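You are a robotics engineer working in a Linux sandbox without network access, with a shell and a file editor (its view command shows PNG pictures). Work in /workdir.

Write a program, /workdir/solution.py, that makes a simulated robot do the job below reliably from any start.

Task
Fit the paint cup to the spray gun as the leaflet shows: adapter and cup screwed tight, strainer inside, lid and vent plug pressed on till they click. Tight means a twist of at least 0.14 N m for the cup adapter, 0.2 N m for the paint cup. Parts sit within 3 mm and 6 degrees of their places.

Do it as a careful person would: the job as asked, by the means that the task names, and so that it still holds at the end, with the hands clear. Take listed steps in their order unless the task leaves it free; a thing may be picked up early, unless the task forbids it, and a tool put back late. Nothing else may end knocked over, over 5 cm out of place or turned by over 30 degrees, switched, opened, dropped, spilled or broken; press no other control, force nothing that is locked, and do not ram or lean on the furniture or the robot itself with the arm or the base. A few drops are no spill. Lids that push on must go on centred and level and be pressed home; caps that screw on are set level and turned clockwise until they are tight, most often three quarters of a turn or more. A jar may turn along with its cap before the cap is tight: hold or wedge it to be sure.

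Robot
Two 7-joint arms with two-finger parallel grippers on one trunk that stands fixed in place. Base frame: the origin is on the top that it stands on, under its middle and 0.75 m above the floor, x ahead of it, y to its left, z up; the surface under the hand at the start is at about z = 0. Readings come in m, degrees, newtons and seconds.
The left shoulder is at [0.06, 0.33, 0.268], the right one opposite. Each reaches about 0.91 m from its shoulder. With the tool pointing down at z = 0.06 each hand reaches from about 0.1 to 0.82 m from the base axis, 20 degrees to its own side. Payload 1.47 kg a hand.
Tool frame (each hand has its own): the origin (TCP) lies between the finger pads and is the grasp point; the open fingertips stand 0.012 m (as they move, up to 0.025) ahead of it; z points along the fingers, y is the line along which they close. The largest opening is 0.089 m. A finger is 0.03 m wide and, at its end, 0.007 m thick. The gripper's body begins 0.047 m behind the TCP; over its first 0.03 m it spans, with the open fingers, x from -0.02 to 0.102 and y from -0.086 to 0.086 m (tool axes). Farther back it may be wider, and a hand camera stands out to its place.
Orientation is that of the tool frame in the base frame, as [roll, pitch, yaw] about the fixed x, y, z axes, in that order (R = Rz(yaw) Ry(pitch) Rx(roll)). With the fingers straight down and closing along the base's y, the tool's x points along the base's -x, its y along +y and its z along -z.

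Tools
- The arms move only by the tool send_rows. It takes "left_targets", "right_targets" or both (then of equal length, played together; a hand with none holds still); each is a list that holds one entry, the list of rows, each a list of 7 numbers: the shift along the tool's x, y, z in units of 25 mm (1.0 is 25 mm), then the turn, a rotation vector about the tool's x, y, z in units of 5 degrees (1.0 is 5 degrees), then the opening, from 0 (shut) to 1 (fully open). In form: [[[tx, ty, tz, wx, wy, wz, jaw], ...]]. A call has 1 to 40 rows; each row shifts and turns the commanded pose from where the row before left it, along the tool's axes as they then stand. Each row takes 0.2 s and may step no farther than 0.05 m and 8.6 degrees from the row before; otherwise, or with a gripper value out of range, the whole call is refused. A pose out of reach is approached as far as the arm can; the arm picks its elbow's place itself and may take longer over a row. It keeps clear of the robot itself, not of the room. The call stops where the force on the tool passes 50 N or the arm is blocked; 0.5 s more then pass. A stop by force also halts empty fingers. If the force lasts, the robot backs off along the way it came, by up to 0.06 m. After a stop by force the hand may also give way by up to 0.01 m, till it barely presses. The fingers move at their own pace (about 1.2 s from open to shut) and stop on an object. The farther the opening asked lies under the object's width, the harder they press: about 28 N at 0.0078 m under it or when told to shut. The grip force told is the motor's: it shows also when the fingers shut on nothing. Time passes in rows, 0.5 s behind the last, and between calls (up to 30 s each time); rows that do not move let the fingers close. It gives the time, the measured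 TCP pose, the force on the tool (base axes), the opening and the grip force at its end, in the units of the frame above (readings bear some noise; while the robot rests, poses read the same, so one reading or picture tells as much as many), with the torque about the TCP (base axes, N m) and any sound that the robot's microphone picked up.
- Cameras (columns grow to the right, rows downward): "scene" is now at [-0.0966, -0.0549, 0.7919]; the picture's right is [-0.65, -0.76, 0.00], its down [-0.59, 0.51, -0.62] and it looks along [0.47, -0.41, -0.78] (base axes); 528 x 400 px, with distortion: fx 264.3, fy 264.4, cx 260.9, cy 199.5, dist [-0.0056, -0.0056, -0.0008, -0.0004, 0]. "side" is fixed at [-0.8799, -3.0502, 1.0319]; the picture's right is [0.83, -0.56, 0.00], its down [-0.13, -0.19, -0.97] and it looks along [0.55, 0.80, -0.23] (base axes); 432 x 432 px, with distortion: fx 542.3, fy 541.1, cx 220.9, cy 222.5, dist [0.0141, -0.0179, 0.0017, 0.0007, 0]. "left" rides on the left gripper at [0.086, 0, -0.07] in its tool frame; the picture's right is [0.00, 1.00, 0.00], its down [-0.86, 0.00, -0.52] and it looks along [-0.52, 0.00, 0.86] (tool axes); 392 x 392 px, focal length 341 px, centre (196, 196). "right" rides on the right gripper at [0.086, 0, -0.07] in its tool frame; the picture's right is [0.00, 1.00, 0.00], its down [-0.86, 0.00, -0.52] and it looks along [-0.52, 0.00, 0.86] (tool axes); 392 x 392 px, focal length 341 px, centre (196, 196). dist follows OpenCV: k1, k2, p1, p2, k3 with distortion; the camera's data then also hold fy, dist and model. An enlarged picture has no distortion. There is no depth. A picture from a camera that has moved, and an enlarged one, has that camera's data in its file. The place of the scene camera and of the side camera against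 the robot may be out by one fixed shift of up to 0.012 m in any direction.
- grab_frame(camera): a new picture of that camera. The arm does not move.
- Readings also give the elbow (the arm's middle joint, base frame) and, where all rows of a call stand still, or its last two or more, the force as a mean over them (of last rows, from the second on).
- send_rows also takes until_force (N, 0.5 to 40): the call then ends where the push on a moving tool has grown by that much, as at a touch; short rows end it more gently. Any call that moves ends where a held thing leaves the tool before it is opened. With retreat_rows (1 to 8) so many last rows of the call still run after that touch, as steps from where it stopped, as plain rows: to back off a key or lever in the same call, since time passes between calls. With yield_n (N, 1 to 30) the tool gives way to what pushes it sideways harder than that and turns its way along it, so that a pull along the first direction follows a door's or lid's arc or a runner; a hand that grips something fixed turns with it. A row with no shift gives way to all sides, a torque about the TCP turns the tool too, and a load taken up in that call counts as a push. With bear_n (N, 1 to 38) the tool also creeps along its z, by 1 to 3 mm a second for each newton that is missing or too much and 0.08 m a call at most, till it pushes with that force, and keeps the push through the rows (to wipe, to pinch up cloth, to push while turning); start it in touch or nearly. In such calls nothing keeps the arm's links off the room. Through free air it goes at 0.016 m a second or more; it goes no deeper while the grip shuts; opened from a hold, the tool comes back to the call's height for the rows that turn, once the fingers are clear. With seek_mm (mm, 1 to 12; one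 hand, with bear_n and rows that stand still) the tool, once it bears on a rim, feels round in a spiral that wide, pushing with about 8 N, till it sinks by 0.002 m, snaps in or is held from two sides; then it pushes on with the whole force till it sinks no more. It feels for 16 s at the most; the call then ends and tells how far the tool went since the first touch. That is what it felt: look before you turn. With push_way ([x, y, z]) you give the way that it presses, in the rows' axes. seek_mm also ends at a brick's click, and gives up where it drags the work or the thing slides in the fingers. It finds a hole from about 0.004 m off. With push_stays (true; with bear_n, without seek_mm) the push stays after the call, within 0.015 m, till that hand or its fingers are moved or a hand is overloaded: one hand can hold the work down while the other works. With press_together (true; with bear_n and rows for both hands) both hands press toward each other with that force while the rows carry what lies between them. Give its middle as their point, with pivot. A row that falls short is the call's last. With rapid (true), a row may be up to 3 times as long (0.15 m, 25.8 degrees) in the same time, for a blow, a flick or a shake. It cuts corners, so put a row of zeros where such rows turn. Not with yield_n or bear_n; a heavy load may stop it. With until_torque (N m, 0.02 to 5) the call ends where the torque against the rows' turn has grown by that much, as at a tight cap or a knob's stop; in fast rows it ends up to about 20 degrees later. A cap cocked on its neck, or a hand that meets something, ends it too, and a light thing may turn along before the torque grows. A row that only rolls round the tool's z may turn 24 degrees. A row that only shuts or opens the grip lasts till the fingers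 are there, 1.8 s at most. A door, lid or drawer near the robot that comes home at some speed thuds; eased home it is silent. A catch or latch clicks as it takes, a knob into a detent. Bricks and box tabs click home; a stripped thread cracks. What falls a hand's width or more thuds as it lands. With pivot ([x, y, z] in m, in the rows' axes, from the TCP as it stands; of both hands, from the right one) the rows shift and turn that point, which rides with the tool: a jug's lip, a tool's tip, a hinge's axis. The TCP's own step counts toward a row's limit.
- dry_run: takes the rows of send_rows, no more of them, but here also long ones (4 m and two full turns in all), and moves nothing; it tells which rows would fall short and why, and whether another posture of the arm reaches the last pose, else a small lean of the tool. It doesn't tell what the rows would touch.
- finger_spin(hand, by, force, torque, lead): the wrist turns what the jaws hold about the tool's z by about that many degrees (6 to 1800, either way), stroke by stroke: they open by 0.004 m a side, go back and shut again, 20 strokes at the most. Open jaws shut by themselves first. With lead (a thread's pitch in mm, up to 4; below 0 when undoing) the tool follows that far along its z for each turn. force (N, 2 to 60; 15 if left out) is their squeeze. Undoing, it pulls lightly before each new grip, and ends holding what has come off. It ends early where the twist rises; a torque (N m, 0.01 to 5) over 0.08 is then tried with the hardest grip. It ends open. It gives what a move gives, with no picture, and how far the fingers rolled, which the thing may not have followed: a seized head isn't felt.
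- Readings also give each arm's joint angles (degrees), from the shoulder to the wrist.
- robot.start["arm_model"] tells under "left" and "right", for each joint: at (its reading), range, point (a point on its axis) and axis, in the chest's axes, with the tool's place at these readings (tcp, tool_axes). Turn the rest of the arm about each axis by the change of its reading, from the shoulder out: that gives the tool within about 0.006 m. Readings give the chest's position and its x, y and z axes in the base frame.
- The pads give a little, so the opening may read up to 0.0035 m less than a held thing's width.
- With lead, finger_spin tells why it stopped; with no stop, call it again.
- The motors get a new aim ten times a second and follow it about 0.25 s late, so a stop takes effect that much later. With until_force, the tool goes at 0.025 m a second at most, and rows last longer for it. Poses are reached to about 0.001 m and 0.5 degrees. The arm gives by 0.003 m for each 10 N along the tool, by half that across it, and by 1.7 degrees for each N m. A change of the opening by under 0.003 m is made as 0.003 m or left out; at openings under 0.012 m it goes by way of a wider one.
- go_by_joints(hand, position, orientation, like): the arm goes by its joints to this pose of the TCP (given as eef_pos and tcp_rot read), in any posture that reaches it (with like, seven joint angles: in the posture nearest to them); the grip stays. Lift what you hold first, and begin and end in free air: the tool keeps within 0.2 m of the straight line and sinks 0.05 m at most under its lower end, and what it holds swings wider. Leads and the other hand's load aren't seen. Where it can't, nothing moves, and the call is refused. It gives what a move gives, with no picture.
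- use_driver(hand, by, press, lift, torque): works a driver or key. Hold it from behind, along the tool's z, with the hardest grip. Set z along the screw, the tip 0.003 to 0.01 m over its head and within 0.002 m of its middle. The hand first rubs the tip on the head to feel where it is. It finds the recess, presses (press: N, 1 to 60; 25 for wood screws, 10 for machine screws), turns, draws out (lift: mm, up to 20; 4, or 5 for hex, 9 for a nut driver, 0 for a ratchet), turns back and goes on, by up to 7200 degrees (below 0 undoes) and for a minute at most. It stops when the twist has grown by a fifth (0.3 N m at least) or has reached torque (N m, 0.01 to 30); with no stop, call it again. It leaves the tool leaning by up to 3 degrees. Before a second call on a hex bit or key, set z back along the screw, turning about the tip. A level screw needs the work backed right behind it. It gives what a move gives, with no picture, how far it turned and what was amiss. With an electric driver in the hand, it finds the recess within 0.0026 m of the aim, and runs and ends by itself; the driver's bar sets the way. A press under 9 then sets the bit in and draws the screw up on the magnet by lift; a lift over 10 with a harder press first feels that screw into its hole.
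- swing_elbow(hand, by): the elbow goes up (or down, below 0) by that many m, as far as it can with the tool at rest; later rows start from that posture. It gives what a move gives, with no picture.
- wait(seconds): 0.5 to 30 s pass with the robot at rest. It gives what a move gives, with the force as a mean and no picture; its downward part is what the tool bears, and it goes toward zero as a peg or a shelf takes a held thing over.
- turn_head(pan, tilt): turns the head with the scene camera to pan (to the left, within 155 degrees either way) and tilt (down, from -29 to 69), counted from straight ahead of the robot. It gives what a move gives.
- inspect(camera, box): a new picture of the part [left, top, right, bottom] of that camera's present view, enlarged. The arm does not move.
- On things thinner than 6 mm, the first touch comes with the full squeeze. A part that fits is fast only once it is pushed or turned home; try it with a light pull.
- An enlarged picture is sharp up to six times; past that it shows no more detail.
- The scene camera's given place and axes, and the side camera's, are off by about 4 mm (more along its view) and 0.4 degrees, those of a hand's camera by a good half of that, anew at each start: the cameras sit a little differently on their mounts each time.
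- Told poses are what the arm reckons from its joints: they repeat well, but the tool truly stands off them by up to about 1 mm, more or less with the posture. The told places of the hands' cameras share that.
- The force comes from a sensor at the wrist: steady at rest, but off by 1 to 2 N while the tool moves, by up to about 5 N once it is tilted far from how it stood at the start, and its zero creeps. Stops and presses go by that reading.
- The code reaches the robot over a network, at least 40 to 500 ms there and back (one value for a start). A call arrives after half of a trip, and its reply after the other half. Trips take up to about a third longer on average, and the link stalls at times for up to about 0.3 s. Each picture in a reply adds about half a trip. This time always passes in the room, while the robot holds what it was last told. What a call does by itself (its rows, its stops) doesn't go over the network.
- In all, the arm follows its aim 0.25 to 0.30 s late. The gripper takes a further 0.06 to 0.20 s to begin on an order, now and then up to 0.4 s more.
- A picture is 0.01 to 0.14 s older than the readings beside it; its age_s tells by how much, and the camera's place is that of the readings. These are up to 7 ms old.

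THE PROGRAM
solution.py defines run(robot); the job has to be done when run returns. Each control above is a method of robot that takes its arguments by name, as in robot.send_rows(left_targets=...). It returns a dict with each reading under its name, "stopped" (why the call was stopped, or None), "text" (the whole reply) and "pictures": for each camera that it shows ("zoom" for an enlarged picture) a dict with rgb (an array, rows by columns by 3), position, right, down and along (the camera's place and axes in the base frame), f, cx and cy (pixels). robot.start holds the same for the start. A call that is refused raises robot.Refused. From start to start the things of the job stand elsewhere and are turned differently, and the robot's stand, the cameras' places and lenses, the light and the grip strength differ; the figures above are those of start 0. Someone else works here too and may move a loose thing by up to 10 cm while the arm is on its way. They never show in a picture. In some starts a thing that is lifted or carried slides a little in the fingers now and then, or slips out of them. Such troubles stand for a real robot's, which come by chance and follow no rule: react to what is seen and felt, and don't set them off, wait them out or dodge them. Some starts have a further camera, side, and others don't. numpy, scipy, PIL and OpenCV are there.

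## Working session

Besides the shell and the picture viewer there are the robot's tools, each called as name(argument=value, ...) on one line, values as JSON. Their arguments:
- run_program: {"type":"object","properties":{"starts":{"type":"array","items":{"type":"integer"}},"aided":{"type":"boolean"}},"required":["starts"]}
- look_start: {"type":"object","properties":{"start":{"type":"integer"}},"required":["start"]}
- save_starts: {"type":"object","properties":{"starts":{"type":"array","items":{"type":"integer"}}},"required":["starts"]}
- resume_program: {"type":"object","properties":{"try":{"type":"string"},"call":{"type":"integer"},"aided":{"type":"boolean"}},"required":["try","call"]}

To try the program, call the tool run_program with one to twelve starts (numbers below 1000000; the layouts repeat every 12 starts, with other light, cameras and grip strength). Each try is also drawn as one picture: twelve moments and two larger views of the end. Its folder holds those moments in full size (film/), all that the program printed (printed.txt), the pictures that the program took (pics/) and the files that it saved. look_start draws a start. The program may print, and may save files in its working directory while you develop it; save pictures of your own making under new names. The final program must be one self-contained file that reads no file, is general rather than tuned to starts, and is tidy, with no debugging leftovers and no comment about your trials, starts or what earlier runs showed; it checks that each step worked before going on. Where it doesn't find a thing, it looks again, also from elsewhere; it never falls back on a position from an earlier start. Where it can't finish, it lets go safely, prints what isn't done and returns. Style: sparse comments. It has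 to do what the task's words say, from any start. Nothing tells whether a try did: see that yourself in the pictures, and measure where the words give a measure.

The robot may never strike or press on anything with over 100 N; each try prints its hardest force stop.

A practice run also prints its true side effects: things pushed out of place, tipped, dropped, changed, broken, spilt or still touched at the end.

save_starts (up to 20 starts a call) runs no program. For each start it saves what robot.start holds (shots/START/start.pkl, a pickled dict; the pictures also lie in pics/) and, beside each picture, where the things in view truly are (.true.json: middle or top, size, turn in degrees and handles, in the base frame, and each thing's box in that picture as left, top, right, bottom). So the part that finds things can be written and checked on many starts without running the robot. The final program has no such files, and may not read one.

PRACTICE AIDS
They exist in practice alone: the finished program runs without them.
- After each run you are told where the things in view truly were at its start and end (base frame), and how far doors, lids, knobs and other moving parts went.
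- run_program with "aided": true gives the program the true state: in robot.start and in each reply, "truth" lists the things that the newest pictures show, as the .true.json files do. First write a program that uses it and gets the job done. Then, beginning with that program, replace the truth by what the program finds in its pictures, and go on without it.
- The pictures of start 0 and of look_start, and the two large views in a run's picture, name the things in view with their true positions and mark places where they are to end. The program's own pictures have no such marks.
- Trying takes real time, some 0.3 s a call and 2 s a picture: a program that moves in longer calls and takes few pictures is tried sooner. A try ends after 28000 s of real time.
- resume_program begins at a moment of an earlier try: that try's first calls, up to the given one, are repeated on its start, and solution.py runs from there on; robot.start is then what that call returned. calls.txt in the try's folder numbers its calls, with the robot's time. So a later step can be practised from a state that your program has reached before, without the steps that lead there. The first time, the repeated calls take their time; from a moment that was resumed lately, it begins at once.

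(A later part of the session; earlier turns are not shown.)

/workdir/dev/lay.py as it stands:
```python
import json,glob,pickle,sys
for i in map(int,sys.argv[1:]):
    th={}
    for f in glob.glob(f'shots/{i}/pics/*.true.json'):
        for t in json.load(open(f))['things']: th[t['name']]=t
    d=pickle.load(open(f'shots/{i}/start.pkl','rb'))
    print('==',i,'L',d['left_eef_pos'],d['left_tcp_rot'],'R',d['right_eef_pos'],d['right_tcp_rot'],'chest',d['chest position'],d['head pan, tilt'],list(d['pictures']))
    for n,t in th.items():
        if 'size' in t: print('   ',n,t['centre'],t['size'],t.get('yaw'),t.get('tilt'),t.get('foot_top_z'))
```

```bash
cd /workdir; cat src/a_geometry.py src/b_models.py
```

```text
"""Fits the cup adapter, strainer, paint cup, lid and vent plug to the spray gun."""
import itertools

import cv2
import numpy as np
from scipy.spatial.transform import Rotation

MM = 0.001
X, Y, Z = np.eye(3)
DOWN = np.diag([-1.0, 1.0, -1.0])


class Trouble(Exception):
    """A step did not work out as planned."""


# ---------------------------------------------------------------- geometry

def unit(v):
    v = np.asarray(v, float)
    return v / (np.linalg.norm(v, axis=-1, keepdims=True) + 1e-12)


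def turn(axis, degrees):
    return Rotation.from_rotvec(np.radians(degrees) * unit(axis)).as_matrix()


def pose(position=(0, 0, 0), axes=np.eye(3)):
    T = np.eye(4)
    T[:3, :3], T[:3, 3] = axes, position
    return T


def apply(T, points):
    return np.asarray(points) @ T[:3, :3].T + T[:3, 3]


def inverse(T):
    return pose(-T[:3, :3].T @ T[:3, 3], T[:3, :3].T)


def shifted(T, by):
    return pose(T[:3, 3] + by, T[:3, :3])


def angle(a, b):
    return np.degrees(np.arccos(np.clip(unit(a) @ unit(b), -1, 1)))


def swing(a, b):
    """The least turn that takes direction a to direction b."""
    axis = np.cross(a, b)
    if np.linalg.norm(axis) < 1e-8:
        axis = np.cross(a, [0.6, 0.8, 0.01])
    return turn(axis, angle(a, b))


def apart(A, B):
    spin = Rotation.from_matrix(A[:3, :3].T @ B[:3, :3]).magnitude()
    return np.linalg.norm(A[:3, 3] - B[:3, 3]), np.degrees(spin)


def between(A, B, share):
    spin = Rotation.from_matrix(A[:3, :3].T @ B[:3, :3]).as_rotvec()
    return pose(A[:3, 3] + share * (B[:3, 3] - A[:3, 3]),
                A[:3, :3] @ Rotation.from_rotvec(share * spin).as_matrix())


def heading(degrees):
    return turn(Z, degrees) @ X


def ramp(value, low, high):
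    return np.clip((value - low) / (high - low), 0, 1)


# ---------------------------------------------------------------- shapes (mm)

ANY, RED, YELLOW, BLUE, GREY, DARK, BOARD = range(7)


class Lines:
    """Straight edges: (from, to, a direction away from the solid, colour)."""

    def __init__(self, lines, middle=(0, 0, 0), spacing=1.0):
        self.middle = np.array(middle) * MM
        rows = []
        for start, end, out, key in lines:
            start, end = np.array(start, float), np.array(end, float)
            count = max(2, int(np.linalg.norm(end - start) / spacing))
            rows += [(p * MM, (end - start) / count * MM, out, key) for p in np.linspace(start, end, count)]
        self.points, self.tangents, self.outs, self.keys = (np.array(v) for v in zip(*rows))

    def outline(self, eye):
        return facing(eye, self.points, self.tangents, self.outs, self.keys)


def facing(eye, points, tangents, outs, keys):
    """Outline points with normals square to the line of sight, and their lengths as seen."""
    normals = np.cross(tangents, unit(points - eye))
    lengths = np.linalg.norm(normals, axis=1)
    normals = unit(normals) * np.where((normals * outs).sum(1) < 0, -1, 1)[:, None]
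    return points, normals, keys, lengths


def tip_of(opening):
    """How far the fingertips stand ahead of the TCP."""
    return np.sqrt(0.055 ** 2 - (opening / 2 - 0.009) ** 2) - 0.030


class Turned:
    """A solid of revolution: profile corners (z, radius, colour of the face that follows)."""

    def __init__(self, profile, spacing=0.8):
        self.z, self.r = (np.array([corner[k] for corner in profile]) * MM for k in (0, 1))
        self.colours = np.array([corner[2] for corner in profile])
        self.height, self.radius = self.z.max(), self.r.max()
        self.middle = Z * (self.z.min() + self.height) / 2
        self.spacing = spacing * MM
        rings = []
        for z, r in zip(self.z, self.r):
            if r > 0:
                count = int(2 * np.pi * r / self.spacing)
                a = np.arange(count) * 2 * np.pi / count
                out = np.stack([np.cos(a), np.sin(a), 0 * a], 1)
                rings.append(np.hstack([r * out + z * Z, np.cross(Z, out) * self.spacing]))
        self.rings = np.vstack(rings)

    def cast(self, eye, rays):
        """Distance to and colour of the first face that each ray meets."""
        z0, z1, r0, r1 = self.z[:-1], self.z[1:], self.r[:-1], self.r[1:]
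        flat = z0 == z1
        slope = (r1 - r0) / np.where(flat, 1, z1 - z0)
        dz, at_eye = rays[:, 2:], r0 + slope * (eye[2] - z0)
        a = 1 - dz ** 2 - (slope * dz) ** 2
        b = rays[:, :2] @ eye[:2, None] - at_eye * slope * dz
        with np.errstate(all="ignore"):
            root = np.sqrt(b * b - a * (eye[:2] @ eye[:2] - at_eye ** 2))
            t = np.where(flat, (z0 - eye[2]) / dz, np.stack([(-b - root) / a, (-b + root) / a]))
            r = np.hypot(eye[0] + t * rays[:, :1], eye[1] + t * rays[:, 1:2])
            within = np.where(flat, (r - r0) * (r - r1), (eye[2] + t * dz - z0) * (eye[2] + t * dz - z1)) <= 0
        t = np.where(within, t, np.inf).min(0)
        return t.min(1), np.where(np.isfinite(t.min(1)), self.colours[t.argmin(1)], -1)

    def outline(self, eye):
        pieces = [self.rings]
        away, bearing = np.hypot(eye[0], eye[1]), np.arctan2(eye[1], eye[0])
        for z0, z1, r0, r1 in zip(self.z, self.z[1:], self.r, self.r[1:]):
            at_eye = r0 + (r1 - r0) * (eye[2] - z0) / max(z1 - z0, 1e-9)
            if z1 - z0 > MM and abs(at_eye) < away:
                count = int((z1 - z0) / self.spacing) + 1
                for a in bearing + np.arccos(at_eye / away) * np.array([-1, 1]):
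                    out = np.array([np.cos(a), np.sin(a), 0])
                    start, run = r0 * out + z0 * Z, ((r1 - r0) * out + (z1 - z0) * Z) / count
                    points = start + (np.arange(count) + 0.5)[:, None] * run
                    pieces.append(np.hstack([points, np.tile(run, (count, 1))]))
        points, tangents = np.hsplit(np.vstack(pieces), 2)
        _, normals, _, lengths = facing(eye, points, tangents, points - self.middle, None)
        far = np.linalg.norm(points - eye, axis=1)
        (t_in, inner), (t_out, outer) = (self.cast(eye, unit(points + k * 0.15 * MM * normals - eye))
                                         for k in (-1, 1))
        seen = self.cast(eye, unit(points - eye))[0] > far - 0.3 * MM
        seen &= np.maximum(t_in, t_out) > far - 0.3 * MM
        vivid = [np.isin(side, (RED, YELLOW, BLUE)) & (inner != outer) for side in (inner, outer)]
        keys = np.where(vivid[0], inner, np.where(vivid[1], outer, ANY))
        normals = normals * np.where(vivid[1] & ~vivid[0], -1, 1)[:, None]
        lengths = lengths * np.where(inner == outer, 0.5, 1)
        return points[seen], normals[seen], keys[seen], lengths[seen]


class Block:
    """A box, or with is_round a cylinder about z, grown by pad."""

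    def __init__(self, T, half, is_round=False, pad=0.0):
        self.T, self.half, self.is_round, self.pad = T, np.array(half, float), is_round, pad
        self.inverse = inverse(T)

    def moved(self, T):
        return Block(T @ self.T, self.half, self.is_round, self.pad)

    def distance(self, points):
        local = np.abs(apply(self.inverse, points))
        if self.is_round:
            local[..., 0], local[..., 1] = np.hypot(local[..., 0], local[..., 1]), 0
        x, y, z = (local[..., k] - self.half[k] for k in range(3))
        outside = np.sqrt(np.maximum(x, 0) ** 2 + np.maximum(y, 0) ** 2 + np.maximum(z, 0) ** 2)
        return outside + np.minimum(np.maximum(np.maximum(x, y), z), 0) - self.pad


def box(x, y, z):
    spans = np.array([x, y, z]) * MM
    return Block(pose(spans.mean(1)), np.ptp(spans, axis=1) / 2)


def post(radius, z, x=0.0, y=0.0):
    return Block(pose(np.array([x, y, np.mean(z)]) * MM), np.array([radius, radius, np.ptp(z) / 2]) * MM, True)


def rod(start, end, radius):
    start, end = np.array(start), np.array(end)
    return Block(pose((start + end) / 2, swing(Z, end - start)), Z * np.linalg.norm(end - start) / 2, pad=radius)


def placed(blocks, T):
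    return [block.moved(T) for block in blocks]


def room(blocks, points, radii=0.0):
    """The least gap between the blocks and each set of balls, (..., n, 3) with radii (n); at most 5 cm."""
    least = np.full(points.shape[:-1], 0.05) + radii
    flat = points.reshape(-1, 3)
    if len(flat):
        low, high = flat.min(0), flat.max(0)
        middle, extent = (low + high) / 2, np.linalg.norm(high - low) / 2 + np.max(radii) + 0.05
        for block in blocks:
            if block.distance(middle) < extent:
                least = np.minimum(least, block.distance(points))
    return (least - radii).min(-1)


class Part:
    """A part, with z up as mounted from its lowest point. Its seat is that point's height over the inlet."""

    def __init__(self, name, colour, profile, bulk, grip, seat, entry, twist=0.0, click=False):
        self.name, self.colour, self.twist, self.click = name, colour, twist, click
        self.shape = Turned(profile, 0.8 if max(r for _, r, _ in profile) < 20 else 1.6)
        self.blocks = [post(r, (z0, z1)) for z0, z1, r in bulk]
        self.grip, self.width = np.array(grip[:2]) * MM, 2 * grip[2] * MM
        self.seat, self.entry = seat * MM, entry * MM
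        around = np.array([heading(a) for a in range(0, 360, 20)])
        self.skin = np.vstack([(around * r + Z * z) * MM for z0, z1, r in bulk
                               for z in np.linspace(z0, z1, 2 + int((z1 - z0) / 15))])


ADAPTER = Part("cup adapter", BLUE,
               [(0, 0, GREY), (0, 5.7, GREY), (7.7, 5.7, BLUE), (7.7, 12.15, BLUE), (23.5, 12.15, BLUE),
                (23.5, 8.1, GREY), (32.6, 8.1, GREY), (32.6, 5.95, GREY), (31.6, 5, GREY), (23.5, 5, BLUE),
                (23.5, 0, BLUE)],
               bulk=[(0, 8, 5.7), (8, 24, 12.4), (24, 33, 8.1)], grip=(8, 24, 12.4), seat=-8, entry=8, twist=0.14)
STRAINER = Part("paint strainer", YELLOW,
                [(1, 0, GREY), (1, 4.45, GREY), (19.1, 4.45, YELLOW), (19.1, 6.75, YELLOW), (20.4, 6.75, YELLOW),
                 (20.4, 5.45, YELLOW), (32.5, 5.45, YELLOW), (32.5, 0, YELLOW)],
                bulk=[(0, 19, 4.5), (19, 20.5, 6.8), (20.5, 33, 5.5)], grip=(21, 33, 5.5), seat=6, entry=19)
CUP = Part("paint cup", GREY,
           [(0, 0, GREY), (0, 11, GREY), (12, 11, GREY), (27.8, 28.1, GREY), (83.9, 28.1, GREY), (83.9, 26, GREY),
            (28, 26, GREY), (14, 8, GREY), (14, 0, GREY)],
           bulk=[(0, 14, 12), (14, 21, 20), (21, 84, 28)], grip=(30, 84, 28), seat=16, entry=23, twist=0.2)
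LID = Part("cup lid", DARK,
           [(0, 0, DARK), (0, 30.1, DARK), (11.4, 30.1, DARK), (11.4, 7.55, DARK), (15, 7.55, DARK), (15, 4.3, DARK),
            (13.9, 3.2, DARK), (9, 3.2, DARK), (9, 0, DARK)],
           bulk=[(0, 11.5, 30.3), (11.5, 15, 7.6)], grip=(0, 11.5, 30.3), seat=92, entry=8, click=True)
PLUG = Part("vent plug", RED,
            [(0, 0, RED), (0, 3, RED), (7.2, 3, RED), (7.2, 7.37, RED), (17.7, 7.37, RED), (19, 6.3, RED),
             (19, 0, RED)],
            bulk=[(0, 7, 3), (7, 19, 7.5)], grip=(7, 19, 7.5), seat=100, entry=7, click=True)
PARTS = [ADAPTER, STRAINER, CUP, LID, PLUG]

# The gun's frame has its origin in the inlet's mouth and the nozzle towards -x.
INLET_HEIGHT = 168 * MM
INLET = Turned([(-12.5, 9.5, GREY), (0, 9.5, GREY), (0, 7.15, GREY), (-1, 6.15, GREY), (-12.8, 6.15, GREY),
                (-12.8, 0, GREY)], 0.6)
GUN_BLOCKS = [box((-48, 88), (-50, 50), (-168, -156)), box((38, 81), (-12, 12), (-156, -40)),
              box((8, 40), (-6, 6), (-99, -40)), box((-29, 67), (-12.5, 12.5), (-41, -13)),
              box((20, 88), (-12, 12), (-41, -3)), box((31, 60), (-3, 3), (-3, 12)), post(9.5, (-13, 0)),
              box((-48, -28), (-17, 17), (-44, -10)), box((-58, -48), (-5, 5), (-40, -14))]

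BOARD_TOP = 8 * MM
HOLDERS = [(-128.5, 45.8, 11, 6, 10), (-128.4, -39.1, 9.5, 4.7, 21), (-50.5, -65.1, 8.3, 3.3, 9),
           (123.2, 56.8, 16.5, 11.5, 10)]
BOARD_BLOCKS = [box((-155, 155), (-90, 90), (-30, 0))] + [post(r, (-1, h), x, y) for x, y, r, _, h in HOLDERS]

TABLE = box((-3000, 3000), (-3000, 3000), (-500, 0))
MAST = [post(54, (0, 55)), post(40, (50, 90)), box((-110, 73), (-27, 27), (83, 108)),
        rod([-0.01, 0, 0.11], [-0.15, 0, 0.72], 0.022), box((-190, -60), (-90, 90), (700, 830))]


def hand_blocks(opening):
    """The hand in tool axes: the fingers, and what lies behind them."""
    half, tip = opening / 2 / MM, tip_of(opening) / MM
    knuckle = 54 + 34 * (opening / 0.089) ** 0.8
    fingers = []
    for side in (-1, 1):
        fingers += [box((-16, 16), (side * half, side * (half + 7)), (tip - 39, tip)),
                    box((-9, 9), (side * (half + 7), side * (half + 13.5)), (tip - 39, tip - 8)),
                    box((-15, 15), (side * (half + 1), side * (half + 17)), (-50, tip - 38))]
    return fingers, [box((-9, 9), (-knuckle, knuckle), (-85, tip - 54)),
                     box((-28, 28), (-53, 53), (-95, -47)), box((-37, 37), (-52, 52), (-160, -95)),
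                     box((-59, -30), (-19, 19), (-121, -79)), box((30, 80), (-6, 6), (-127, -85)),
                     box((72, 113), (-17, 17), (-100, -64))]


def surface(blocks, spacing):
    """Points all over the faces of boxes."""
    points = []
    for block in blocks:
        grid = np.array(list(itertools.product(*(np.linspace(-h, h, 2 + int(2 * h / spacing)) for h in block.half))))
        points.append(apply(block.T, grid[(np.abs(grid) > block.half - 1e-9).any(1)]))
    return np.vstack(points)


def hand_balls(opening, fine):
    """The hand as points in tool axes, with the gap that each should keep."""
    fingers, body = hand_blocks(opening)
    fingers, body = surface(fingers, 0.0055 if fine else 0.022), surface(body, 0.017 if fine else 0.04)
    gaps = (0.7 * MM, 4 * MM) if fine else (6 * MM, 11 * MM)
    return np.vstack([fingers, body]), np.repeat(gaps, [len(fingers), len(body)])
```

```bash
cd /workdir; cat src/c_vision.py src/d_arm.py dev/lib.py dev/base.py dev/fing.py
```

```text
# ---------------------------------------------------------------- pictures

class View:
    """A picture with its camera, as log brightness and colour maps."""

    def __init__(self, picture, mount=np.eye(4), white=(0, 0)):
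        axes = np.array([picture["right"], picture["down"], picture["along"]]).T
        self.T = pose(picture["position"], Rotation.from_matrix(axes).as_matrix()) @ mount
        self.eye = self.T[:3, 3]
        self.f = picture["f"]
        self.centre = np.array([picture["cx"], picture["cy"]]) - 0.5
        self.rgb = picture["rgb"]
        self.size = np.array(self.rgb.shape[1::-1])
        self.open = np.ones(self.rgb.shape[:2], np.float32)
        self.balance(white)

    def balance(self, white):
        log = np.log(cv2.GaussianBlur(self.rgb.astype(np.float32), (0, 0), 0.8) + 6)
        self.light = log.mean(2)
        self.a = a = log[..., 0] - log[..., 1] - np.float32(white[0])
        self.b = b = log[..., 1] - log[..., 2] - np.float32(white[1])
        grey = 1 - ramp(a + b, 0.1, 0.4)
        yellow = ramp(b - a, 0.22, 0.75)
        self.maps = {
            RED: ramp(a - b, 0.2, 0.9), YELLOW: yellow, BLUE: ramp(-a - b, 0.15, 1.0),
            GREY: grey, DARK: -0.8 * self.light, BOARD: ramp(b - a, -0.02, 0.1) * (1 - grey) * (1 - yellow),
            ANY: np.dstack([self.light, 1.3 * a, 1.3 * b])}

    def project(self, points):
        local = (np.asarray(points) - self.eye) @ self.T[:3, :3]
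        depth = np.maximum(local[..., 2], 1e-3)
        return self.centre + self.f * local[..., :2] / depth[..., None], depth

    def ray(self, uv):
        return unit(self.T[:3, :3] @ np.append((uv - self.centre) / self.f, 1))

    def on_level(self, uv, z):
        ray = self.ray(uv)
        return self.eye + ray * (z - self.eye[2]) / min(ray[2], -1e-3)

    def sample(self, image, uv, border=cv2.BORDER_CONSTANT):
        grid = np.float32(uv).reshape(-1, uv.shape[-2], 2)
        values = cv2.remap(np.float32(image), grid, None, cv2.INTER_LINEAR, borderMode=border)
        return values.reshape(uv.shape[:-1] + image.shape[2:])

    def edges(self, uv, normal, keys, reach):
        """Edge strength, 0 to 1, along each outward normal from -reach to reach pixels."""
        steps = np.arange(-reach - 1, reach + 2)
        side = normal[:, ::-1] * [1, -1]
        line = uv[:, None] + steps[:, None] * normal[:, None]
        strength = np.zeros((len(uv), 2 * reach + 1))
        for key in set(keys):
            rows = keys == key
            values = sum(self.sample(self.maps[key], line[rows] + k * side[rows, None], cv2.BORDER_REPLICATE)
                         for k in (-1.5, 0, 1.5)) / 3
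            drop = values[:, :-2] - values[:, 2:]
            strength[rows] = np.linalg.norm(drop, axis=2) if key == ANY else np.maximum(drop, 0)
        return strength ** 2 / (strength ** 2 + 0.12 ** 2), strength


class Fit:
    """Pulls the outline of a model onto the edges of one or more views."""

    def __init__(self, model, views, T, spread, axes=np.eye(3), slack=0.7 * MM):
        self.model, self.views, self.T, self.axes = model, views, T, axes
        self.moved = np.zeros(6 + 2 * len(views))
        loose = [slack * (len(views) > 1) + 1e-6] * (2 * len(views))
        self.prior = np.concatenate([spread[:3], np.radians(spread[3:]), loose]) ** -2.0

    def outline(self, index):
        view = self.views[index]
        points, normals, keys, lengths = self.model.outline(apply(inverse(self.T), view.eye))
        points, normals = apply(self.T, points), normals @ self.T[:3, :3].T
        uv, depth = view.project(points)
        scale = view.f / depth
        uv = uv + self.moved[6 + 2 * index:8 + 2 * index] * scale[:, None]
        seen = view.sample(view.open, uv) > 0.9 if len(uv) else np.zeros(0, bool)
        flat = normals @ view.T[:3, :2]
        stretch = scale / np.linalg.norm(flat, axis=1)
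        return [v[seen] for v in (points, normals, keys, lengths, uv, unit(flat), scale, stretch)]

    def step(self, blur):
        middle = apply(self.T, self.model.middle)
        rows, offsets, weights, widths = [], [], [], []
        for index, view in enumerate(self.views):
            points, normals, keys, _, uv, flat, scale, stretch = self.outline(index)
            if len(points) < 5:
                continue
            width = max(blur * scale.mean(), 1.3)
            reach = int(min(2.5 * width + 1, 60))
            strength, raw = view.edges(uv, flat, keys, reach)
            steps = np.arange(-reach, reach + 1)
            peak = (raw[:, 1:-1] >= raw[:, :-2]) & (raw[:, 1:-1] >= raw[:, 2:])
            liking = peak * (strength * np.exp(-0.5 * (steps / width) ** 2))[:, 1:-1]
            each, best = np.arange(len(uv)), liking.argmax(1) + 1
            left, top, right = (raw[each, best + k] for k in (-1, 0, 1))
            offsets.append(steps[best] + np.clip(0.5 * (right - left) / (2 * top - left - right + 1e-6), -1, 1))
            weights.append(strength[each, best] * peak[each, best - 1])
            widths.append(np.full(len(uv), max(0.4 * width, 0.6)))
            row = np.zeros((len(uv), len(self.moved)))
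            row[:, :3] = normals @ self.axes * stretch[:, None]
            row[:, 3:6] = np.cross(points - middle, normals) @ self.axes * stretch[:, None]
            row[:, 6 + 2 * index:8 + 2 * index] = flat * scale[:, None]
            rows.append(row)
        if not rows:
            return
        J, offsets, weights, widths = (np.concatenate(v) for v in (rows, offsets, weights, widths))
        change = np.zeros(len(self.moved))
        for _ in range(4):
            w = weights / (widths ** 2 + (offsets - J @ change) ** 2) / 8
            change = np.linalg.solve((J.T * w) @ J + np.diag(self.prior),
                                     (J.T * w) @ offsets - self.prior * self.moved)
        self.moved += change
        spin = Rotation.from_rotvec(self.axes @ change[3:6]).as_matrix()
        self.T = pose(middle + self.axes @ change[:3] + spin @ (self.T[:3, 3] - middle), spin @ self.T[:3, :3])

    def refine(self, start, end=0.2 * MM, steps=9):
        for blur in np.geomspace(start, end, steps):
            self.step(blur)
        return self

    def judge(self, blur=0.2 * MM):
        """Sets share, the part of the outline that lies on edges, and score, its length less the rest."""
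        found = total = 0.0
        self.shares = []
        for index, view in enumerate(self.views):
            _, _, keys, lengths, uv, flat, scale, _ = self.outline(index)
            if len(uv) < 5:
                continue
            reach = int(max(blur * scale.mean(), 1))
            strength = view.edges(uv, flat, keys, reach)[0]
            strength = strength * np.exp(-0.5 * (np.arange(-reach, reach + 1) / (0.8 * reach + 0.5)) ** 2)
            hit = strength.max(1) @ lengths
            self.shares.append(hit / lengths.sum())
            found, total = found + hit, total + lengths.sum()
        self.share, self.score = found / (total + 1e-9), found - 0.35 * total
        return self


# ---------------------------------------------------------------- arm kinematics

class Chain:
    """An arm's joints and links, for many postures (radians) at once."""

    RADII = np.array([52, 52, 52, 50, 50, 50, 50, 50, 48, 46, 46, 44, 44, 44, 44]) * MM

    def __init__(self, start, side):
        model = start["arm_model"][side]
        chest = pose(start["chest position"], np.array(start["chest axes"]).T)
        self.rest, self.limits = np.radians(model["at"]), np.radians(model["range"])
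        self.points = apply(chest, model["point"])
        self.axes = unit(np.array(model["axis"]) @ chest[:3, :3].T)
        self.tool = chest @ pose(model["tcp"], Rotation.from_matrix(np.array(model["tool_axes"]).T).as_matrix())
        self.cross = np.array([np.cross(np.eye(3), axis) for axis in self.axes])
        self.shoulder = self.points[0]
        foot = self.shoulder * [1, 1, 0]
        self.stand = [rod(foot, foot + 0.2 * Z, 0.047), post(65, (0, 14), *foot[:2] / MM),
                      rod(foot + 0.02 * Z, foot + [-0.09, 0, 0.02], 0.025)]

    def forward(self, q):
        """Tool poses, and the joints' points and axes."""
        q = np.atleast_2d(q) - self.rest
        R, t = np.tile(np.eye(3), (len(q), 1, 1)), np.zeros((len(q), 3))
        points, axes = [], []
        for i, K in enumerate(self.cross):
            points.append(R @ self.points[i] + t)
            axes.append(R @ self.axes[i])
            R = R @ (np.eye(3) + np.sin(q[:, i, None, None]) * K + (1 - np.cos(q[:, i, None, None])) * (K @ K))
            t = points[-1] - R @ self.points[i]
        T = np.tile(np.eye(4), (len(q), 1, 1))
        T[:, :3, :3], T[:, :3, 3] = R, t
        return T @ self.tool, np.stack(points, 1), np.stack(axes, 1)

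    def solve(self, q, goal, rounds):
        """The postures nearest to q that reach goal, and which of them do."""
        q = np.atleast_2d(q).copy()
        for _ in range(rounds):
            T, points, axes = self.forward(q)
            spin = Rotation.from_matrix(goal[..., :3, :3] @ T[:, :3, :3].transpose(0, 2, 1)).as_rotvec()
            miss = np.hstack([goal[..., :3, 3] - T[:, :3, 3], 0.25 * spin])
            J = np.concatenate([np.cross(axes, T[:, None, :3, 3] - points), 0.25 * axes], 2)
            step = (J @ np.linalg.solve(J.transpose(0, 2, 1) @ J + 2e-4 * np.eye(6), miss[..., None]))[..., 0]
            step *= np.minimum(1, 0.5 / (np.abs(step).max(1, keepdims=True) + 1e-9))
            q = np.clip(q + step, self.limits[:, 0] + 0.07, self.limits[:, 1] - 0.07)
        return q, np.linalg.norm(miss, axis=1) < MM

    def links(self, q):
        """Tool poses, and ball centres from the shoulder (0-1) by the elbow (5-6) to the wrist (11-14)."""
        T, P, A = self.forward(q)
        fore = A[:, 4] * np.sign(((P[:, 4] - P[:, 3]) * A[:, 4]).sum(1, keepdims=True))
        balls = [P[:, 1] + k * A[:, 1] for k in (-0.04, 0.04)]
        balls += [P[:, 1] + k * (P[:, 2] - P[:, 1]) for k in (0.28, 0.55, 0.82)]
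        balls += [P[:, 3] + k * A[:, 3] for k in (-0.04, 0.04)]
        balls += [P[:, 4] - k * fore for k in (0.28, 0.21, 0.14, 0.07)]
        balls += [P[:, 5] + k * A[:, 5] for k in (-0.035, 0.035)]
        balls += [T[:, :3, 3] - k * T[:, :3, 2] for k in (0.24, 0.18)]
        return T, np.stack(balls, 1)


import glob,pickle,sys,json,time
for _f in sorted(glob.glob('/workdir/src/[a-z]_*.py')): exec(compile(open(_f).read(),_f,'exec'))
np.set_printoptions(precision=2,suppress=True,linewidth=200)
def rpy(r): return Rotation.from_euler('xyz', r, degrees=True).as_matrix()
def draw(fit,i,gamma=0.75,scale=1):
    v=fit.views[i]; im=(255*(v.rgb[:,:,::-1]/255.)**gamma).astype('u1').copy()
    if scale!=1: im=cv2.resize(im,None,fx=scale,fy=scale,interpolation=cv2.INTER_CUBIC)
    o=fit.outline(i)
    for (u,w),k in zip(o[4],o[2]):
        cv2.circle(im,(int(round(((u+.5)*scale-.5)*16)),int(round(((w+.5)*scale-.5)*16))),10,(0,255,0) if k else (255,0,255),-1,cv2.LINE_AA,4)
    return im
def sheet(ims,cols,name='/workdir/dev/a.png',size=None):
    if size: ims=[cv2.resize(i,(size,size),interpolation=cv2.INTER_AREA) for i in ims]
    ims=list(ims)+[np.zeros_like(ims[0])]*(-len(ims)%cols)
    cv2.imwrite(name,np.vstack([np.hstack(ims[i:i+cols]) for i in range(0,len(ims),cols)]))
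import numpy as np, cv2, pickle
from scipy.spatial.transform import Rotation as Rot

def rpy(r): return Rot.from_euler('xyz', r, degrees=True).as_matrix()
def Rz(a): return Rot.from_euler('z', a, degrees=True).as_matrix()
def Ry(a): return Rot.from_euler('y', a, degrees=True).as_matrix()
def Rx(a): return Rot.from_euler('x', a, degrees=True).as_matrix()
DOWN = np.diag([-1., 1., -1.])
class Arm:
    def __init__(s, robot, side):
        s.robot, s.side = robot, side
        s.take(robot.start); s.jaw = 1.0
    def take(s, r):
        s.r = r
        s.p = np.array(r[s.side + '_eef_pos']); s.R = rpy(r[s.side + '_tcp_rot'])
        s.q = r[s.side + '_joint angles']
    def rows(s, p, R, jaw, step=0.04, turn=8.0):
        rv = Rot.from_matrix(s.R.T @ R).as_rotvec()
        n = max(1, int(np.ceil(max(np.linalg.norm(p - s.p) / step, np.degrees(np.linalg.norm(rv)) / turn))))
        out = []; C = s.R.copy(); dR = Rot.from_rotvec(rv / n).as_matrix()
        for i in range(n):
            out.append([*(C.T @ (p - s.p) / n / 0.025), *(np.degrees(rv / n) / 5), jaw]); C = C @ dR
        return [[float(v) for v in r] for r in out]
    def move(s, p, R=None, jaw=None, step=0.04, turn=8.0, **kw):
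        if jaw is not None: s.jaw = jaw
        rows = s.rows(np.array(p, float), s.R if R is None else R, s.jaw, step, turn)
        for i in range(0, len(rows), 40):
            r = s.robot.send_rows(**{s.side + '_targets': [rows[i:i + 40]]}, **kw)
            s.take(r)
        return r
exec(open('/workdir/dev/lib.py').read())
from scipy.optimize import least_squares
CAM=pose([0.086,0,-0.07],np.array([[0,1,0],[-0.8558,0,-0.5173],[-0.5173,0,0.8558]]).T)
CAM[:3,:3]=Rotation.from_matrix(CAM[:3,:3]).as_matrix()
def lines(w,m):
    hp,dp,hw,t,bz,bx,cz=m; h=w*500; tip=tip_of(w)*1000; L=[]
    for s in (-1,1):
        L+=[((-11,s*h,tip-dp),(11,s*h,tip-dp),(0,-s,0),DARK),
            ((-hp,s*h,tip-33),(-hp,s*h,tip-5),(0,-s,0),DARK),
            ((hw,s*(h+t),tip-(12 if w<0.04 else 14)),(hw,s*(h+t),tip-4),(0,s,0),DARK),
            ((hw-1,s*(h+2.6),tip-cz),(hw-1,s*(h+5.3),tip-cz),(0,0,1),DARK)]
    return L
data={}
for st in (0,4,6,9,17,23):
    for side,jaw,r,p in pickle.load(open(f'runs/006_start{st}/out.pkl','rb')):
        v=View(p); v.told=v.T.copy(); v.T=CAM.copy(); v.eye=CAM[:3,3]
        data.setdefault((st,side),[]).append((r[side+'_opening'],v))
m=np.array([15,1,16,6,0,0,0.8]); Ts={k:np.eye(4) for k in data}
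class Multi:
    middle=np.zeros(3)
def measure(k,m,T,blur):
    out=[]
    for w,v in data[k]:
        mod=Lines(lines(w,m),spacing=0.7); P,N,K,_=mod.outline(apply(inverse(T),v.eye))
        uv,d=v.project(apply(T,P)); fl=unit(N@T[:3,:3].T@v.T[:3,:2]); ok=((uv>4)&(uv<387)).all(1)
        reach=int(blur*v.f/0.11)+2; s,raw=v.edges(uv,fl,K,reach); st=np.arange(-reach,reach+1)
        b=np.clip((raw*np.exp(-.5*(st/reach*1.5)**2)).argmax(1),1,2*reach-1); e=np.arange(len(b))
        l,t,r=(raw[e,b+j] for j in (-1,0,1)); off=st[b]+np.clip(.5*(r-l)/(2*t-l-r+1e-6),-1,1)
        ok&=t>0.15
        out.append((ok,uv+fl*off[:,None],fl))
    return out
def tw(x): return pose(x[:3]*MM,Rotation.from_rotvec(np.radians(x[3:6])).as_matrix())
keys=list(data); x=np.concatenate([m,np.zeros(7*len(keys))])
def TT(c): return CAM@inverse(tw(c))@inverse(CAM)
def res(x,meas,detail=False):
    m=x[:7]; out=[]; pri=[(m-[15,1,16,6,0,0,.8])/2]
    mods={}
    for i,k in enumerate(keys):
        c=x[7+7*i:14+7*i]; T=TT(c)
        for (w,v),(ok,q,fl) in zip(data[k],meas[k]):
            if w not in mods: mods[w]=Lines(lines(w,m),spacing=0.7).points
            uv,_=v.project(apply(T,mods[w])); out.append((((q-uv)*fl).sum(1)-c[6])[ok]*0.5)
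        pri.append(c/[1.5,1.5,1.5,.2,.2,.2,1])
    out=np.concatenate(out)
    if detail: return out
    return np.concatenate([out/np.sqrt(np.sqrt(1+(out/sc)**2))]+pri)
for blur,sc in ((5*MM,3),(2*MM,1),(0.8*MM,.3),(0.5*MM,.2)):
    meas={k:measure(k,x[:7],TT(x[7+7*i:14+7*i]),blur) for i,k in enumerate(keys)}
    x=least_squares(res,x,args=(meas,),max_nfev=6).x
    print(x[:7],np.median(np.abs(res(x,meas,True)))*2)
for i,k in enumerate(keys):
    r=pickle.load(open(f'runs/006_start{k[0]}/out.pkl','rb')); r=[a for a in r if a[0]==k[1]][0][2]
    tool=pose(r[k[1]+'_eef_pos'],rpy(r[k[1]+'_tcp_rot']))
    print(k,x[7+7*i:14+7*i],'true cam in tool',((CAM@tw(x[7+7*i:14+7*i]))[:3,3]-CAM[:3,3])*1000,'told',((inverse(tool)@data[k][0][1].told)[:3,3]-CAM[:3,3])*1000)
for w_i in range(4):
    acc=[]
    for i,k in enumerate(keys):
        c=x[7+7*i:14+7*i]; w,v=data[k][w_i]; ok,q,fl=meas[k][w_i]
        uv,_=v.project(apply(TT(c),Lines(lines(w,x[:7]),spacing=0.7).points)); e=np.where(ok,((q-uv)*fl).sum(1)-c[6],np.nan)
        n=[len(Lines([l],spacing=0.7).points) for l in lines(w,x[:7])]
        acc.append([np.nanmedian(h) if np.isfinite(h).any() else np.nan for a in np.split(e,np.cumsum(n)[:-1]) for h in np.array_split(a,2)])
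    print(w); print(np.nanmean(acc,0)); print(np.nanstd(acc,0))
ims=[]
k=keys[3]; i=3
for w,v in data[k]:
    ims.append(draw(Fit(Lines(lines(w,x[:7]),spacing=0.7),[v],TT(x[7+7*i:14+7*i]),np.ones(6)),0,0.55))
sheet(ims,4)
```

View /workdir/start0/pics/000_scene.png

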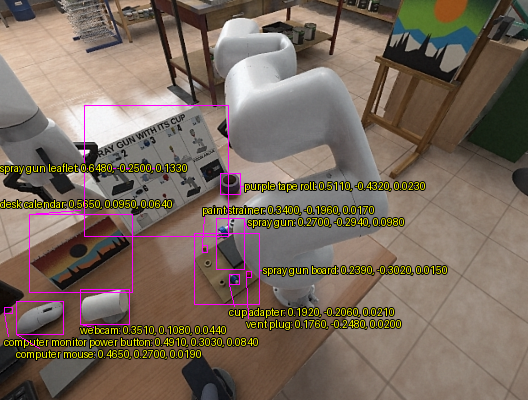

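```bash
cd /workdir; python dev/lay.py 0 1 2 3 4 5 6 7 8 9 10 11; cat dev/t9.py; ls runs/007_start0 runs/003_start0 runs/003_start0/pics | head -60
```

```text
== 0 L [0.463, -0.0037, 0.3659] [180.0, 0.0, -179.9] R [0.3786, -0.4256, 0.3278] [180.0, 0.1, -179.9] chest [-0.0002, -0.0001, 0.268] [-40.9, 51.4] ['scene', 'right', 'left', 'side']
    spray gun [0.27, -0.294, 0.098] [0.146, 0.1, 0.179] -93.0 0 [0.008, 0.187]
    paint strainer [0.34, -0.196, 0.017] [0.014, 0.014, 0.033] -16.0 0 [0.0, 0.033]
    cup adapter [0.192, -0.206, 0.021] [0.025, 0.025, 0.033] 1.0 90 [0.008, 0.033]
    paint cup [0.289, -0.428, 0.05] [0.056, 0.056, 0.084] -93.0 0 [0.008, 0.092]
    cup lid [0.211, -0.429, 0.016] [0.061, 0.061, 0.015] 168.0 0 [0.008, 0.023]
    vent plug [0.176, -0.248, 0.02] [0.015, 0.015, 0.019] -93.0 0 [0.01, 0.029]
    purple tape roll [0.511, -0.432, 0.023] [0.074, 0.07, 0.045] 90.0 0 [0.0, 0.045]
    desk calendar [0.565, 0.095, 0.064] [0.23, 0.09, 0.128] 94.0 0 [0.0, 0.128]
    webcam [0.351, 0.108, 0.044] [0.113, 0.097, 0.089] 90.0 0 [0.0, 0.089]
    spray gun board [0.239, -0.302, 0.015] [0.31, 0.18, 0.029] -93.0 0 [0.0, 0.029]
    spray gun leaflet [0.648, -0.25, 0.133] [0.42, 0.193, 0.265] -90.0 0 [0.0, 0.265]
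    computer mouse [0.465, 0.27, 0.019] [0.063, 0.112, 0.038] 170.0 0 [0.0, 0.038]
== 1 L [0.3904, -0.0294, 0.3176] [-179.9, 0.0, -179.9] R [0.3843, -0.5131, 0.3243] [180.0, 0.0, -179.9] chest [-0.0, 0.0002, 0.2679] [-43.0, 59.8] ['scene', 'right', 'left', 'side']
    spray gun [0.299, -0.279, 0.098] [0.146, 0.1, 0.179] -93.0 0 [0.008, 0.187]
    cup adapter [0.262, -0.102, 0.013] [0.025, 0.025, 0.033] 51.0 90 [-0.003, 0.028]
    paint cup [0.318, -0.413, 0.05] [0.056, 0.056, 0.084] -93.0 0 [0.008, 0.092]
    cup lid [0.188, -0.434, 0.013] [0.061, 0.061, 0.015] 64.0 11 [-0.001, 0.027]
    webcam [0.351, 0.108, 0.044] [0.113, 0.097, 0.089] 90.0 0 [0.0, 0.089]
    purple tape roll [0.511, -0.432, 0.023] [0.074, 0.07, 0.045] 90.0 0 [0.0, 0.045]
    desk calendar [0.565, 0.095, 0.064] [0.23, 0.09, 0.128] 94.0 0 [0.0, 0.128]
    spray gun board [0.269, -0.287, 0.015] [0.31, 0.18, 0.029] -93.0 0 [0.0, 0.029]
    spray gun leaflet [0.649, -0.262, 0.133] [0.42, 0.193, 0.265] -90.0 0 [0.0, 0.265]
    portable hard drive [0.29, 0.24, 0.011] [0.125, 0.08, 0.022] 98.0 0 [0.0, 0.022]
    computer mouse [0.465, 0.27, 0.019] [0.063, 0.112, 0.038] 170.0 0 [0.0, 0.038]
== 2 L [0.3843, -0.0726, 0.3052] [179.9, -0.1, -180.0] R [0.3831, -0.5138, 0.2964] [-180.0, 0.1, 180.0] chest [-0.0, 0.0001, 0.2681] [-39.6, 58.3] ['scene', 'right', 'left', 'side']
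    spray gun [0.308, -0.3, 0.098] [0.146, 0.1, 0.179] -89.0 0 [0.008, 0.187]
    cup adapter [0.285, -0.195, 0.021] [0.025, 0.025, 0.033] 10.0 90 [0.008, 0.033]
    paint cup [0.336, -0.432, 0.05] [0.056, 0.056, 0.084] -89.0 0 [0.008, 0.092]
    cup lid [0.196, -0.406, 0.016] [0.061, 0.061, 0.015] 116.0 0 [0.008, 0.023]
    purple tape roll [0.511, -0.432, 0.023] [0.074, 0.07, 0.045] 90.0 0 [0.0, 0.045]
    webcam [0.351, 0.108, 0.044] [0.113, 0.097, 0.089] 90.0 0 [0.0, 0.089]
    desk calendar [0.565, 0.095, 0.064] [0.23, 0.09, 0.128] 94.0 0 [0.0, 0.128]
    spray gun board [0.278, -0.31, 0.015] [0.31, 0.18, 0.029] -89.0 0 [0.0, 0.029]
    spray gun leaflet [0.648, -0.25, 0.133] [0.42, 0.193, 0.265] -90.0 0 [0.0, 0.265]
    portable hard drive [0.29, 0.24, 0.011] [0.125, 0.08, 0.022] 98.0 0 [0.0, 0.022]
== 3 L [0.463, -0.0035, 0.3449] [-180.0, 0.0, -180.0] R [0.4311, -0.4738, 0.3002] [-180.0, 0.0, -179.9] chest [-0.0, -0.0, 0.268] [-31.5, 54.4] ['scene', 'right', 'left', 'side']
    spray gun [0.349, -0.299, 0.098] [0.146, 0.1, 0.179] -177.0 0 [0.008, 0.187]
    cup adapter [0.345, -0.211, 0.021] [0.025, 0.025, 0.033] -64.0 90 [0.005, 0.036]
    paint cup [0.325, -0.419, 0.05] [0.056, 0.056, 0.084] -94.0 0 [0.008, 0.092]
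    cup lid [0.18, -0.379, 0.015] [0.061, 0.061, 0.015] -32.0 15 [-0.003, 0.033]
    purple tape roll [0.511, -0.432, 0.023] [0.074, 0.07, 0.045] 90.0 0 [0.0, 0.045]
    desk calendar [0.565, 0.095, 0.064] [0.23, 0.09, 0.128] 94.0 0 [0.0, 0.128]
    webcam [0.351, 0.108, 0.044] [0.113, 0.097, 0.089] 90.0 0 [0.0, 0.089]
    spray gun leaflet [0.648, -0.25, 0.133] [0.42, 0.193, 0.265] -90.0 0 [0.0, 0.265]
    spray gun board [0.279, -0.293, 0.015] [0.31, 0.18, 0.029] -94.0 0 [0.0, 0.029]
    computer mouse [0.465, 0.27, 0.019] [0.063, 0.112, 0.038] 170.0 0 [0.0, 0.038]
    portable hard drive [0.29, 0.24, 0.011] [0.125, 0.08, 0.022] 98.0 0 [0.0, 0.022]
== 4 L [0.3866, -0.061, 0.3398] [-180.0, 0.0, 180.0] R [0.0687, -0.7305, 0.3567] [-180.0, 0.0, -180.0] chest [-0.0, 0.0, 0.2679] [-35.6, 55.5] ['scene', 'right', 'left', 'side']
    spray gun [0.332, -0.289, 0.098] [0.146, 0.1, 0.179] -98.0 0 [0.008, 0.187]
    paint strainer [0.224, -0.234, 0.025] [0.014, 0.014, 0.033] 41.0 0 [0.008, 0.041]
    cup adapter [0.283, -0.171, 0.021] [0.025, 0.025, 0.033] 147.0 90 [0.008, 0.033]
    paint cup [0.284, -0.433, 0.036] [0.056, 0.056, 0.084] -92.0 90 [0.008, 0.064]
    cup lid [0.181, -0.376, 0.016] [0.061, 0.061, 0.015] -34.0 0 [0.008, 0.023]
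    vent plug [0.196, -0.312, 0.016] [0.015, 0.015, 0.019] -48.0 90 [0.008, 0.023]
    webcam [0.351, 0.108, 0.044] [0.113, 0.097, 0.089] 90.0 0 [0.0, 0.089]
    desk calendar [0.565, 0.095, 0.064] [0.23, 0.09, 0.128] 94.0 0 [0.0, 0.128]
    spray gun leaflet [0.648, -0.25, 0.133] [0.42, 0.193, 0.265] -90.0 0 [0.0, 0.265]
    spray gun board [0.267, -0.302, 0.015] [0.31, 0.18, 0.029] -90.0 0 [0.0, 0.029]
== 5 L [0.3911, -0.0036, 0.3909] [-179.9, 0.0, -180.0] R [0.0686, -0.7303, 0.331] [-180.0, 0.0, -180.0] chest [0.0001, -0.0001, 0.2679] [-42.9, 54.2] ['scene', 'right', 'left', 'side']
    spray gun [0.331, -0.27, 0.098] [0.146, 0.1, 0.179] 106.0 0 [0.008, 0.187]
    cup adapter [0.242, -0.086, 0.012] [0.025, 0.025, 0.033] 109.0 92 [-0.006, 0.031]
    paint cup [0.303, -0.577, 0.028] [0.056, 0.056, 0.084] 92.0 90 [0.0, 0.056]
    webcam [0.351, 0.108, 0.044] [0.113, 0.097, 0.089] 90.0 0 [0.0, 0.089]
    desk calendar [0.565, 0.095, 0.064] [0.23, 0.09, 0.128] 94.0 0 [0.0, 0.128]
== 6 L [0.3915, -0.015, 0.381] [179.9, 0.0, -180.0] R [0.0684, -0.7302, 0.3032] [-180.0, 0.0, 180.0] chest [0.0001, -0.0002, 0.2681] [-20.9, 48.2] ['scene', 'right', 'left', 'side']
    spray gun [0.326, -0.292, 0.098] [0.146, 0.1, 0.179] 150.0 0 [0.008, 0.187]
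    paint strainer [0.249, -0.163, 0.025] [0.014, 0.014, 0.033] -134.0 0 [0.008, 0.041]
    cup adapter [0.3, -0.183, 0.027] [0.025, 0.025, 0.033] -86.0 0 [0.01, 0.043]
    paint cup [0.34, -0.574, 0.028] [0.056, 0.056, 0.084] 95.0 90 [-0.01, 0.066]
    cup lid [0.183, -0.409, 0.016] [0.061, 0.061, 0.015] -149.0 0 [0.008, 0.023]
    vent plug [0.194, -0.268, 0.02] [0.015, 0.015, 0.019] -86.0 0 [0.01, 0.029]
    webcam [0.351, 0.108, 0.044] [0.113, 0.097, 0.089] 90.0 0 [0.0, 0.089]
    desk calendar [0.565, 0.095, 0.064] [0.23, 0.09, 0.128] 94.0 0 [0.0, 0.128]
== 7 L [0.4625, -0.011, 0.3623] [180.0, 0.0, 180.0] R [0.3658, -0.48, 0.3993] [180.0, 0.0, 180.0] chest [0.0002, 0.0, 0.2681] [-44.9, 64.2] ['scene', 'right', 'left', 'side']
    spray gun [0.312, -0.261, 0.098] [0.146, 0.1, 0.179] 52.0 0 [0.008, 0.188]
    paint strainer [0.178, -0.188, 0.025] [0.014, 0.014, 0.033] -24.0 0 [0.008, 0.041]
    cup adapter [0.188, -0.27, 0.021] [0.025, 0.025, 0.033] -6.0 90 [0.008, 0.033]
    paint cup [0.328, -0.397, 0.05] [0.056, 0.056, 0.084] -81.0 0 [0.008, 0.092]
    cup lid [0.21, -0.416, 0.016] [0.061, 0.061, 0.015] 91.0 0 [0.008, 0.023]
    vent plug [0.213, -0.099, 0.007] [0.015, 0.015, 0.019] -63.0 55 [-0.005, 0.02]
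    desk calendar [0.565, 0.095, 0.064] [0.23, 0.09, 0.128] 94.0 0 [0.0, 0.128]
    webcam [0.351, 0.108, 0.044] [0.113, 0.097, 0.089] 90.0 0 [0.0, 0.089]
    purple tape roll [0.511, -0.432, 0.023] [0.074, 0.07, 0.045] 90.0 0 [0.0, 0.045]
    spray gun leaflet [0.648, -0.25, 0.133] [0.42, 0.193, 0.265] -90.0 0 [0.0, 0.265]
    computer mouse [0.465, 0.27, 0.019] [0.063, 0.112, 0.038] 170.0 0 [0.0, 0.038]
== 8 L [0.3793, 0.0983, 0.3748] [180.0, 0.0, -179.9] R [0.331, -0.2099, 0.3741] [-180.0, 0.0, 180.0] chest [0.0, -0.0, 0.268] [-2.0, 68.1] ['scene', 'right', 'left', 'side']
    spray gun [0.2, -0.011, 0.098] [0.146, 0.1, 0.179] -92.0 0 [0.008, 0.187]
    cup adapter [0.296, 0.127, 0.013] [0.025, 0.025, 0.033] -11.0 90 [-0.005, 0.03]
    paint cup [0.184, -0.246, 0.028] [0.056, 0.056, 0.084] -94.0 90 [-0.01, 0.067]
    cup lid [0.114, -0.17, 0.016] [0.061, 0.061, 0.015] 93.0 0 [0.008, 0.023]
    vent plug [0.124, -0.032, 0.016] [0.015, 0.015, 0.019] -118.0 90 [0.008, 0.023]
    spray gun leaflet [0.598, 0.0, 0.133] [0.42, 0.193, 0.265] -90.0 0 [0.0, 0.265]
    purple tape roll [0.461, -0.182, 0.023] [0.074, 0.07, 0.045] 90.0 0 [0.0, 0.045]
    webcam [0.301, 0.358, 0.044] [0.113, 0.097, 0.089] 90.0 0 [0.0, 0.089]
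    desk calendar [0.515, 0.345, 0.064] [0.23, 0.09, 0.128] 94.0 0 [0.0, 0.128]
    spray gun board [0.17, -0.02, 0.015] [0.31, 0.18, 0.029] -92.0 0 [0.0, 0.029]
== 9 L [0.3187, -0.0382, 0.3673] [180.0, 0.0, 180.0] R [0.069, -0.7302, 0.3154] [-180.0, -0.1, -179.9] chest [0.0001, 0.0001, 0.2681] [-40.5, 55.8] ['scene', 'right', 'left', 'side']
    spray gun [0.275, -0.286, 0.098] [0.146, 0.1, 0.179] -97.0 0 [0.008, 0.187]
    cup adapter [0.188, -0.302, 0.021] [0.025, 0.025, 0.033] -103.0 90 [0.008, 0.033]
    paint cup [0.285, -0.421, 0.05] [0.056, 0.056, 0.084] -97.0 0 [0.008, 0.092]
    cup lid [0.187, -0.427, 0.016] [0.061, 0.061, 0.015] -110.0 0 [0.008, 0.023]
    webcam [0.351, 0.108, 0.044] [0.113, 0.097, 0.089] 90.0 0 [0.0, 0.089]
    desk calendar [0.565, 0.095, 0.064] [0.23, 0.09, 0.128] 94.0 0 [0.0, 0.128]
    spray gun board [0.244, -0.292, 0.015] [0.31, 0.18, 0.029] -97.0 0 [0.0, 0.029]
== 10 L [0.4616, -0.0277, 0.313] [-180.0, 0.0, 180.0] R [0.3597, -0.413, 0.3461] [179.9, 0.1, -180.0] chest [-0.0, -0.0, 0.2679] [-24.1, 65.9] ['scene', 'right', 'left', 'side']
    spray gun [0.18, -0.06, 0.098] [0.146, 0.1, 0.179] -90.0 0 [0.008, 0.187]
    paint strainer [0.082, 0.106, 0.006] [0.014, 0.014, 0.033] -12.0 82 [-0.005, 0.018]
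    cup adapter [0.037, -0.139, 0.017] [0.025, 0.025, 0.033] -164.0 180 [0.0, 0.033]
    paint cup [0.225, -0.307, 0.028] [0.056, 0.056, 0.084] -96.0 90 [-0.012, 0.068]
    cup lid [0.087, -0.23, 0.014] [0.061, 0.061, 0.015] 149.0 12 [-0.002, 0.029]
    vent plug [0.101, -0.032, 0.016] [0.015, 0.015, 0.019] -78.0 90 [0.008, 0.023]
    spray gun leaflet [0.548, -0.05, 0.133] [0.42, 0.193, 0.265] -90.0 0 [0.0, 0.265]
    purple tape roll [0.411, -0.232, 0.023] [0.074, 0.07, 0.045] 90.0 0 [0.0, 0.045]
    desk calendar [0.465, 0.295, 0.064] [0.23, 0.09, 0.128] 94.0 0 [0.0, 0.128]
    spray gun board [0.15, -0.07, 0.015] [0.31, 0.18, 0.029] -90.0 0 [0.0, 0.029]
== 11 L [0.3186, -0.0344, 0.3825] [180.0, 0.0, 180.0] R [0.1862, -0.7101, 0.3543] [-180.0, -0.1, 180.0] chest [-0.0, 0.0, 0.2681] [-43.1, 65.1] ['scene', 'right', 'left', 'side']
    spray gun [0.291, -0.228, 0.098] [0.146, 0.1, 0.179] -147.0 0 [0.008, 0.187]
    paint strainer [0.198, -0.131, 0.025] [0.014, 0.014, 0.033] -47.0 0 [0.008, 0.041]
    cup adapter [0.163, -0.175, 0.021] [0.025, 0.025, 0.033] 113.0 90 [0.008, 0.033]
    paint cup [0.367, -0.497, 0.028] [0.056, 0.056, 0.084] -69.0 90 [-0.01, 0.066]
    cup lid [0.212, -0.411, 0.016] [0.061, 0.061, 0.015] -96.0 0 [0.008, 0.023]
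    vent plug [0.177, -0.351, 0.016] [0.015, 0.015, 0.019] -164.0 90 [0.008, 0.023]
    webcam [0.351, 0.108, 0.044] [0.113, 0.097, 0.089] 90.0 0 [0.0, 0.089]
    desk calendar [0.565, 0.095, 0.064] [0.23, 0.09, 0.128] 94.0 0 [0.0, 0.128]
exec(open('/workdir/dev/lib.py').read())
ims=[]
for i in (0,3,4,6,8,11):
    d=pickle.load(open(f'shots/{i}/start.pkl','rb')); v=View(d['pictures']['scene']); im=v.rgb[:,:,::-1].copy()
    for s in ('left','right'):
        c=Chain(d,s); T,B=c.links(np.radians(d[s+'_joint angles'])); uv,z=v.project(B[0])
        for p,zz,r in zip(uv,z,c.RADII): cv2.circle(im,tuple(int(a) for a in p),int(r*v.f/zz),(0,0,255),1)
        for p in v.project(apply(T[0],hand_balls(0.089,False)[0]))[0]: cv2.circle(im,tuple(int(a) for a in p),1,(0,255,0),-1)
    for p in v.project(surface(MAST[2:3],0.02))[0]: cv2.circle(im,tuple(int(a) for a in p),1,(255,255,0),-1)
    ims.append(im)
sheet(ims,3); print(len(hand_balls(.03,True)[0]),len(hand_balls(.03,False)[0]))
runs/003_start0:
calls.txt
film
film.png
out.pkl
pics
printed.txt
solution.py

runs/003_start0/pics:
000_left.json
000_left.png
000_right.json
000_right.png
000_scene.json
000_scene.png
000_side.json
000_side.png
003_right.json
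003_right.png
004_zoom.json
004_zoom.png
005_right.json
005_right.png
007_zoom.json
007_zoom.png
015_right.json
015_right.png
016_zoom.json
016_zoom.png
017_right.json
017_right.png
018_zoom.json
018_zoom.png
019_right.json
019_right.png
020_zoom.json
020_zoom.png
024_right.json
024_right.png
025_zoom.json
025_zoom.png
026_right.json
026_right.png
027_zoom.json
027_zoom.png
028_right.json
028_right.png
029_zoom.json
029_zoom.png

runs/007_start0:
calls.txt
film
film.png
out.pkl
pics
printed.txt
solution.py
```

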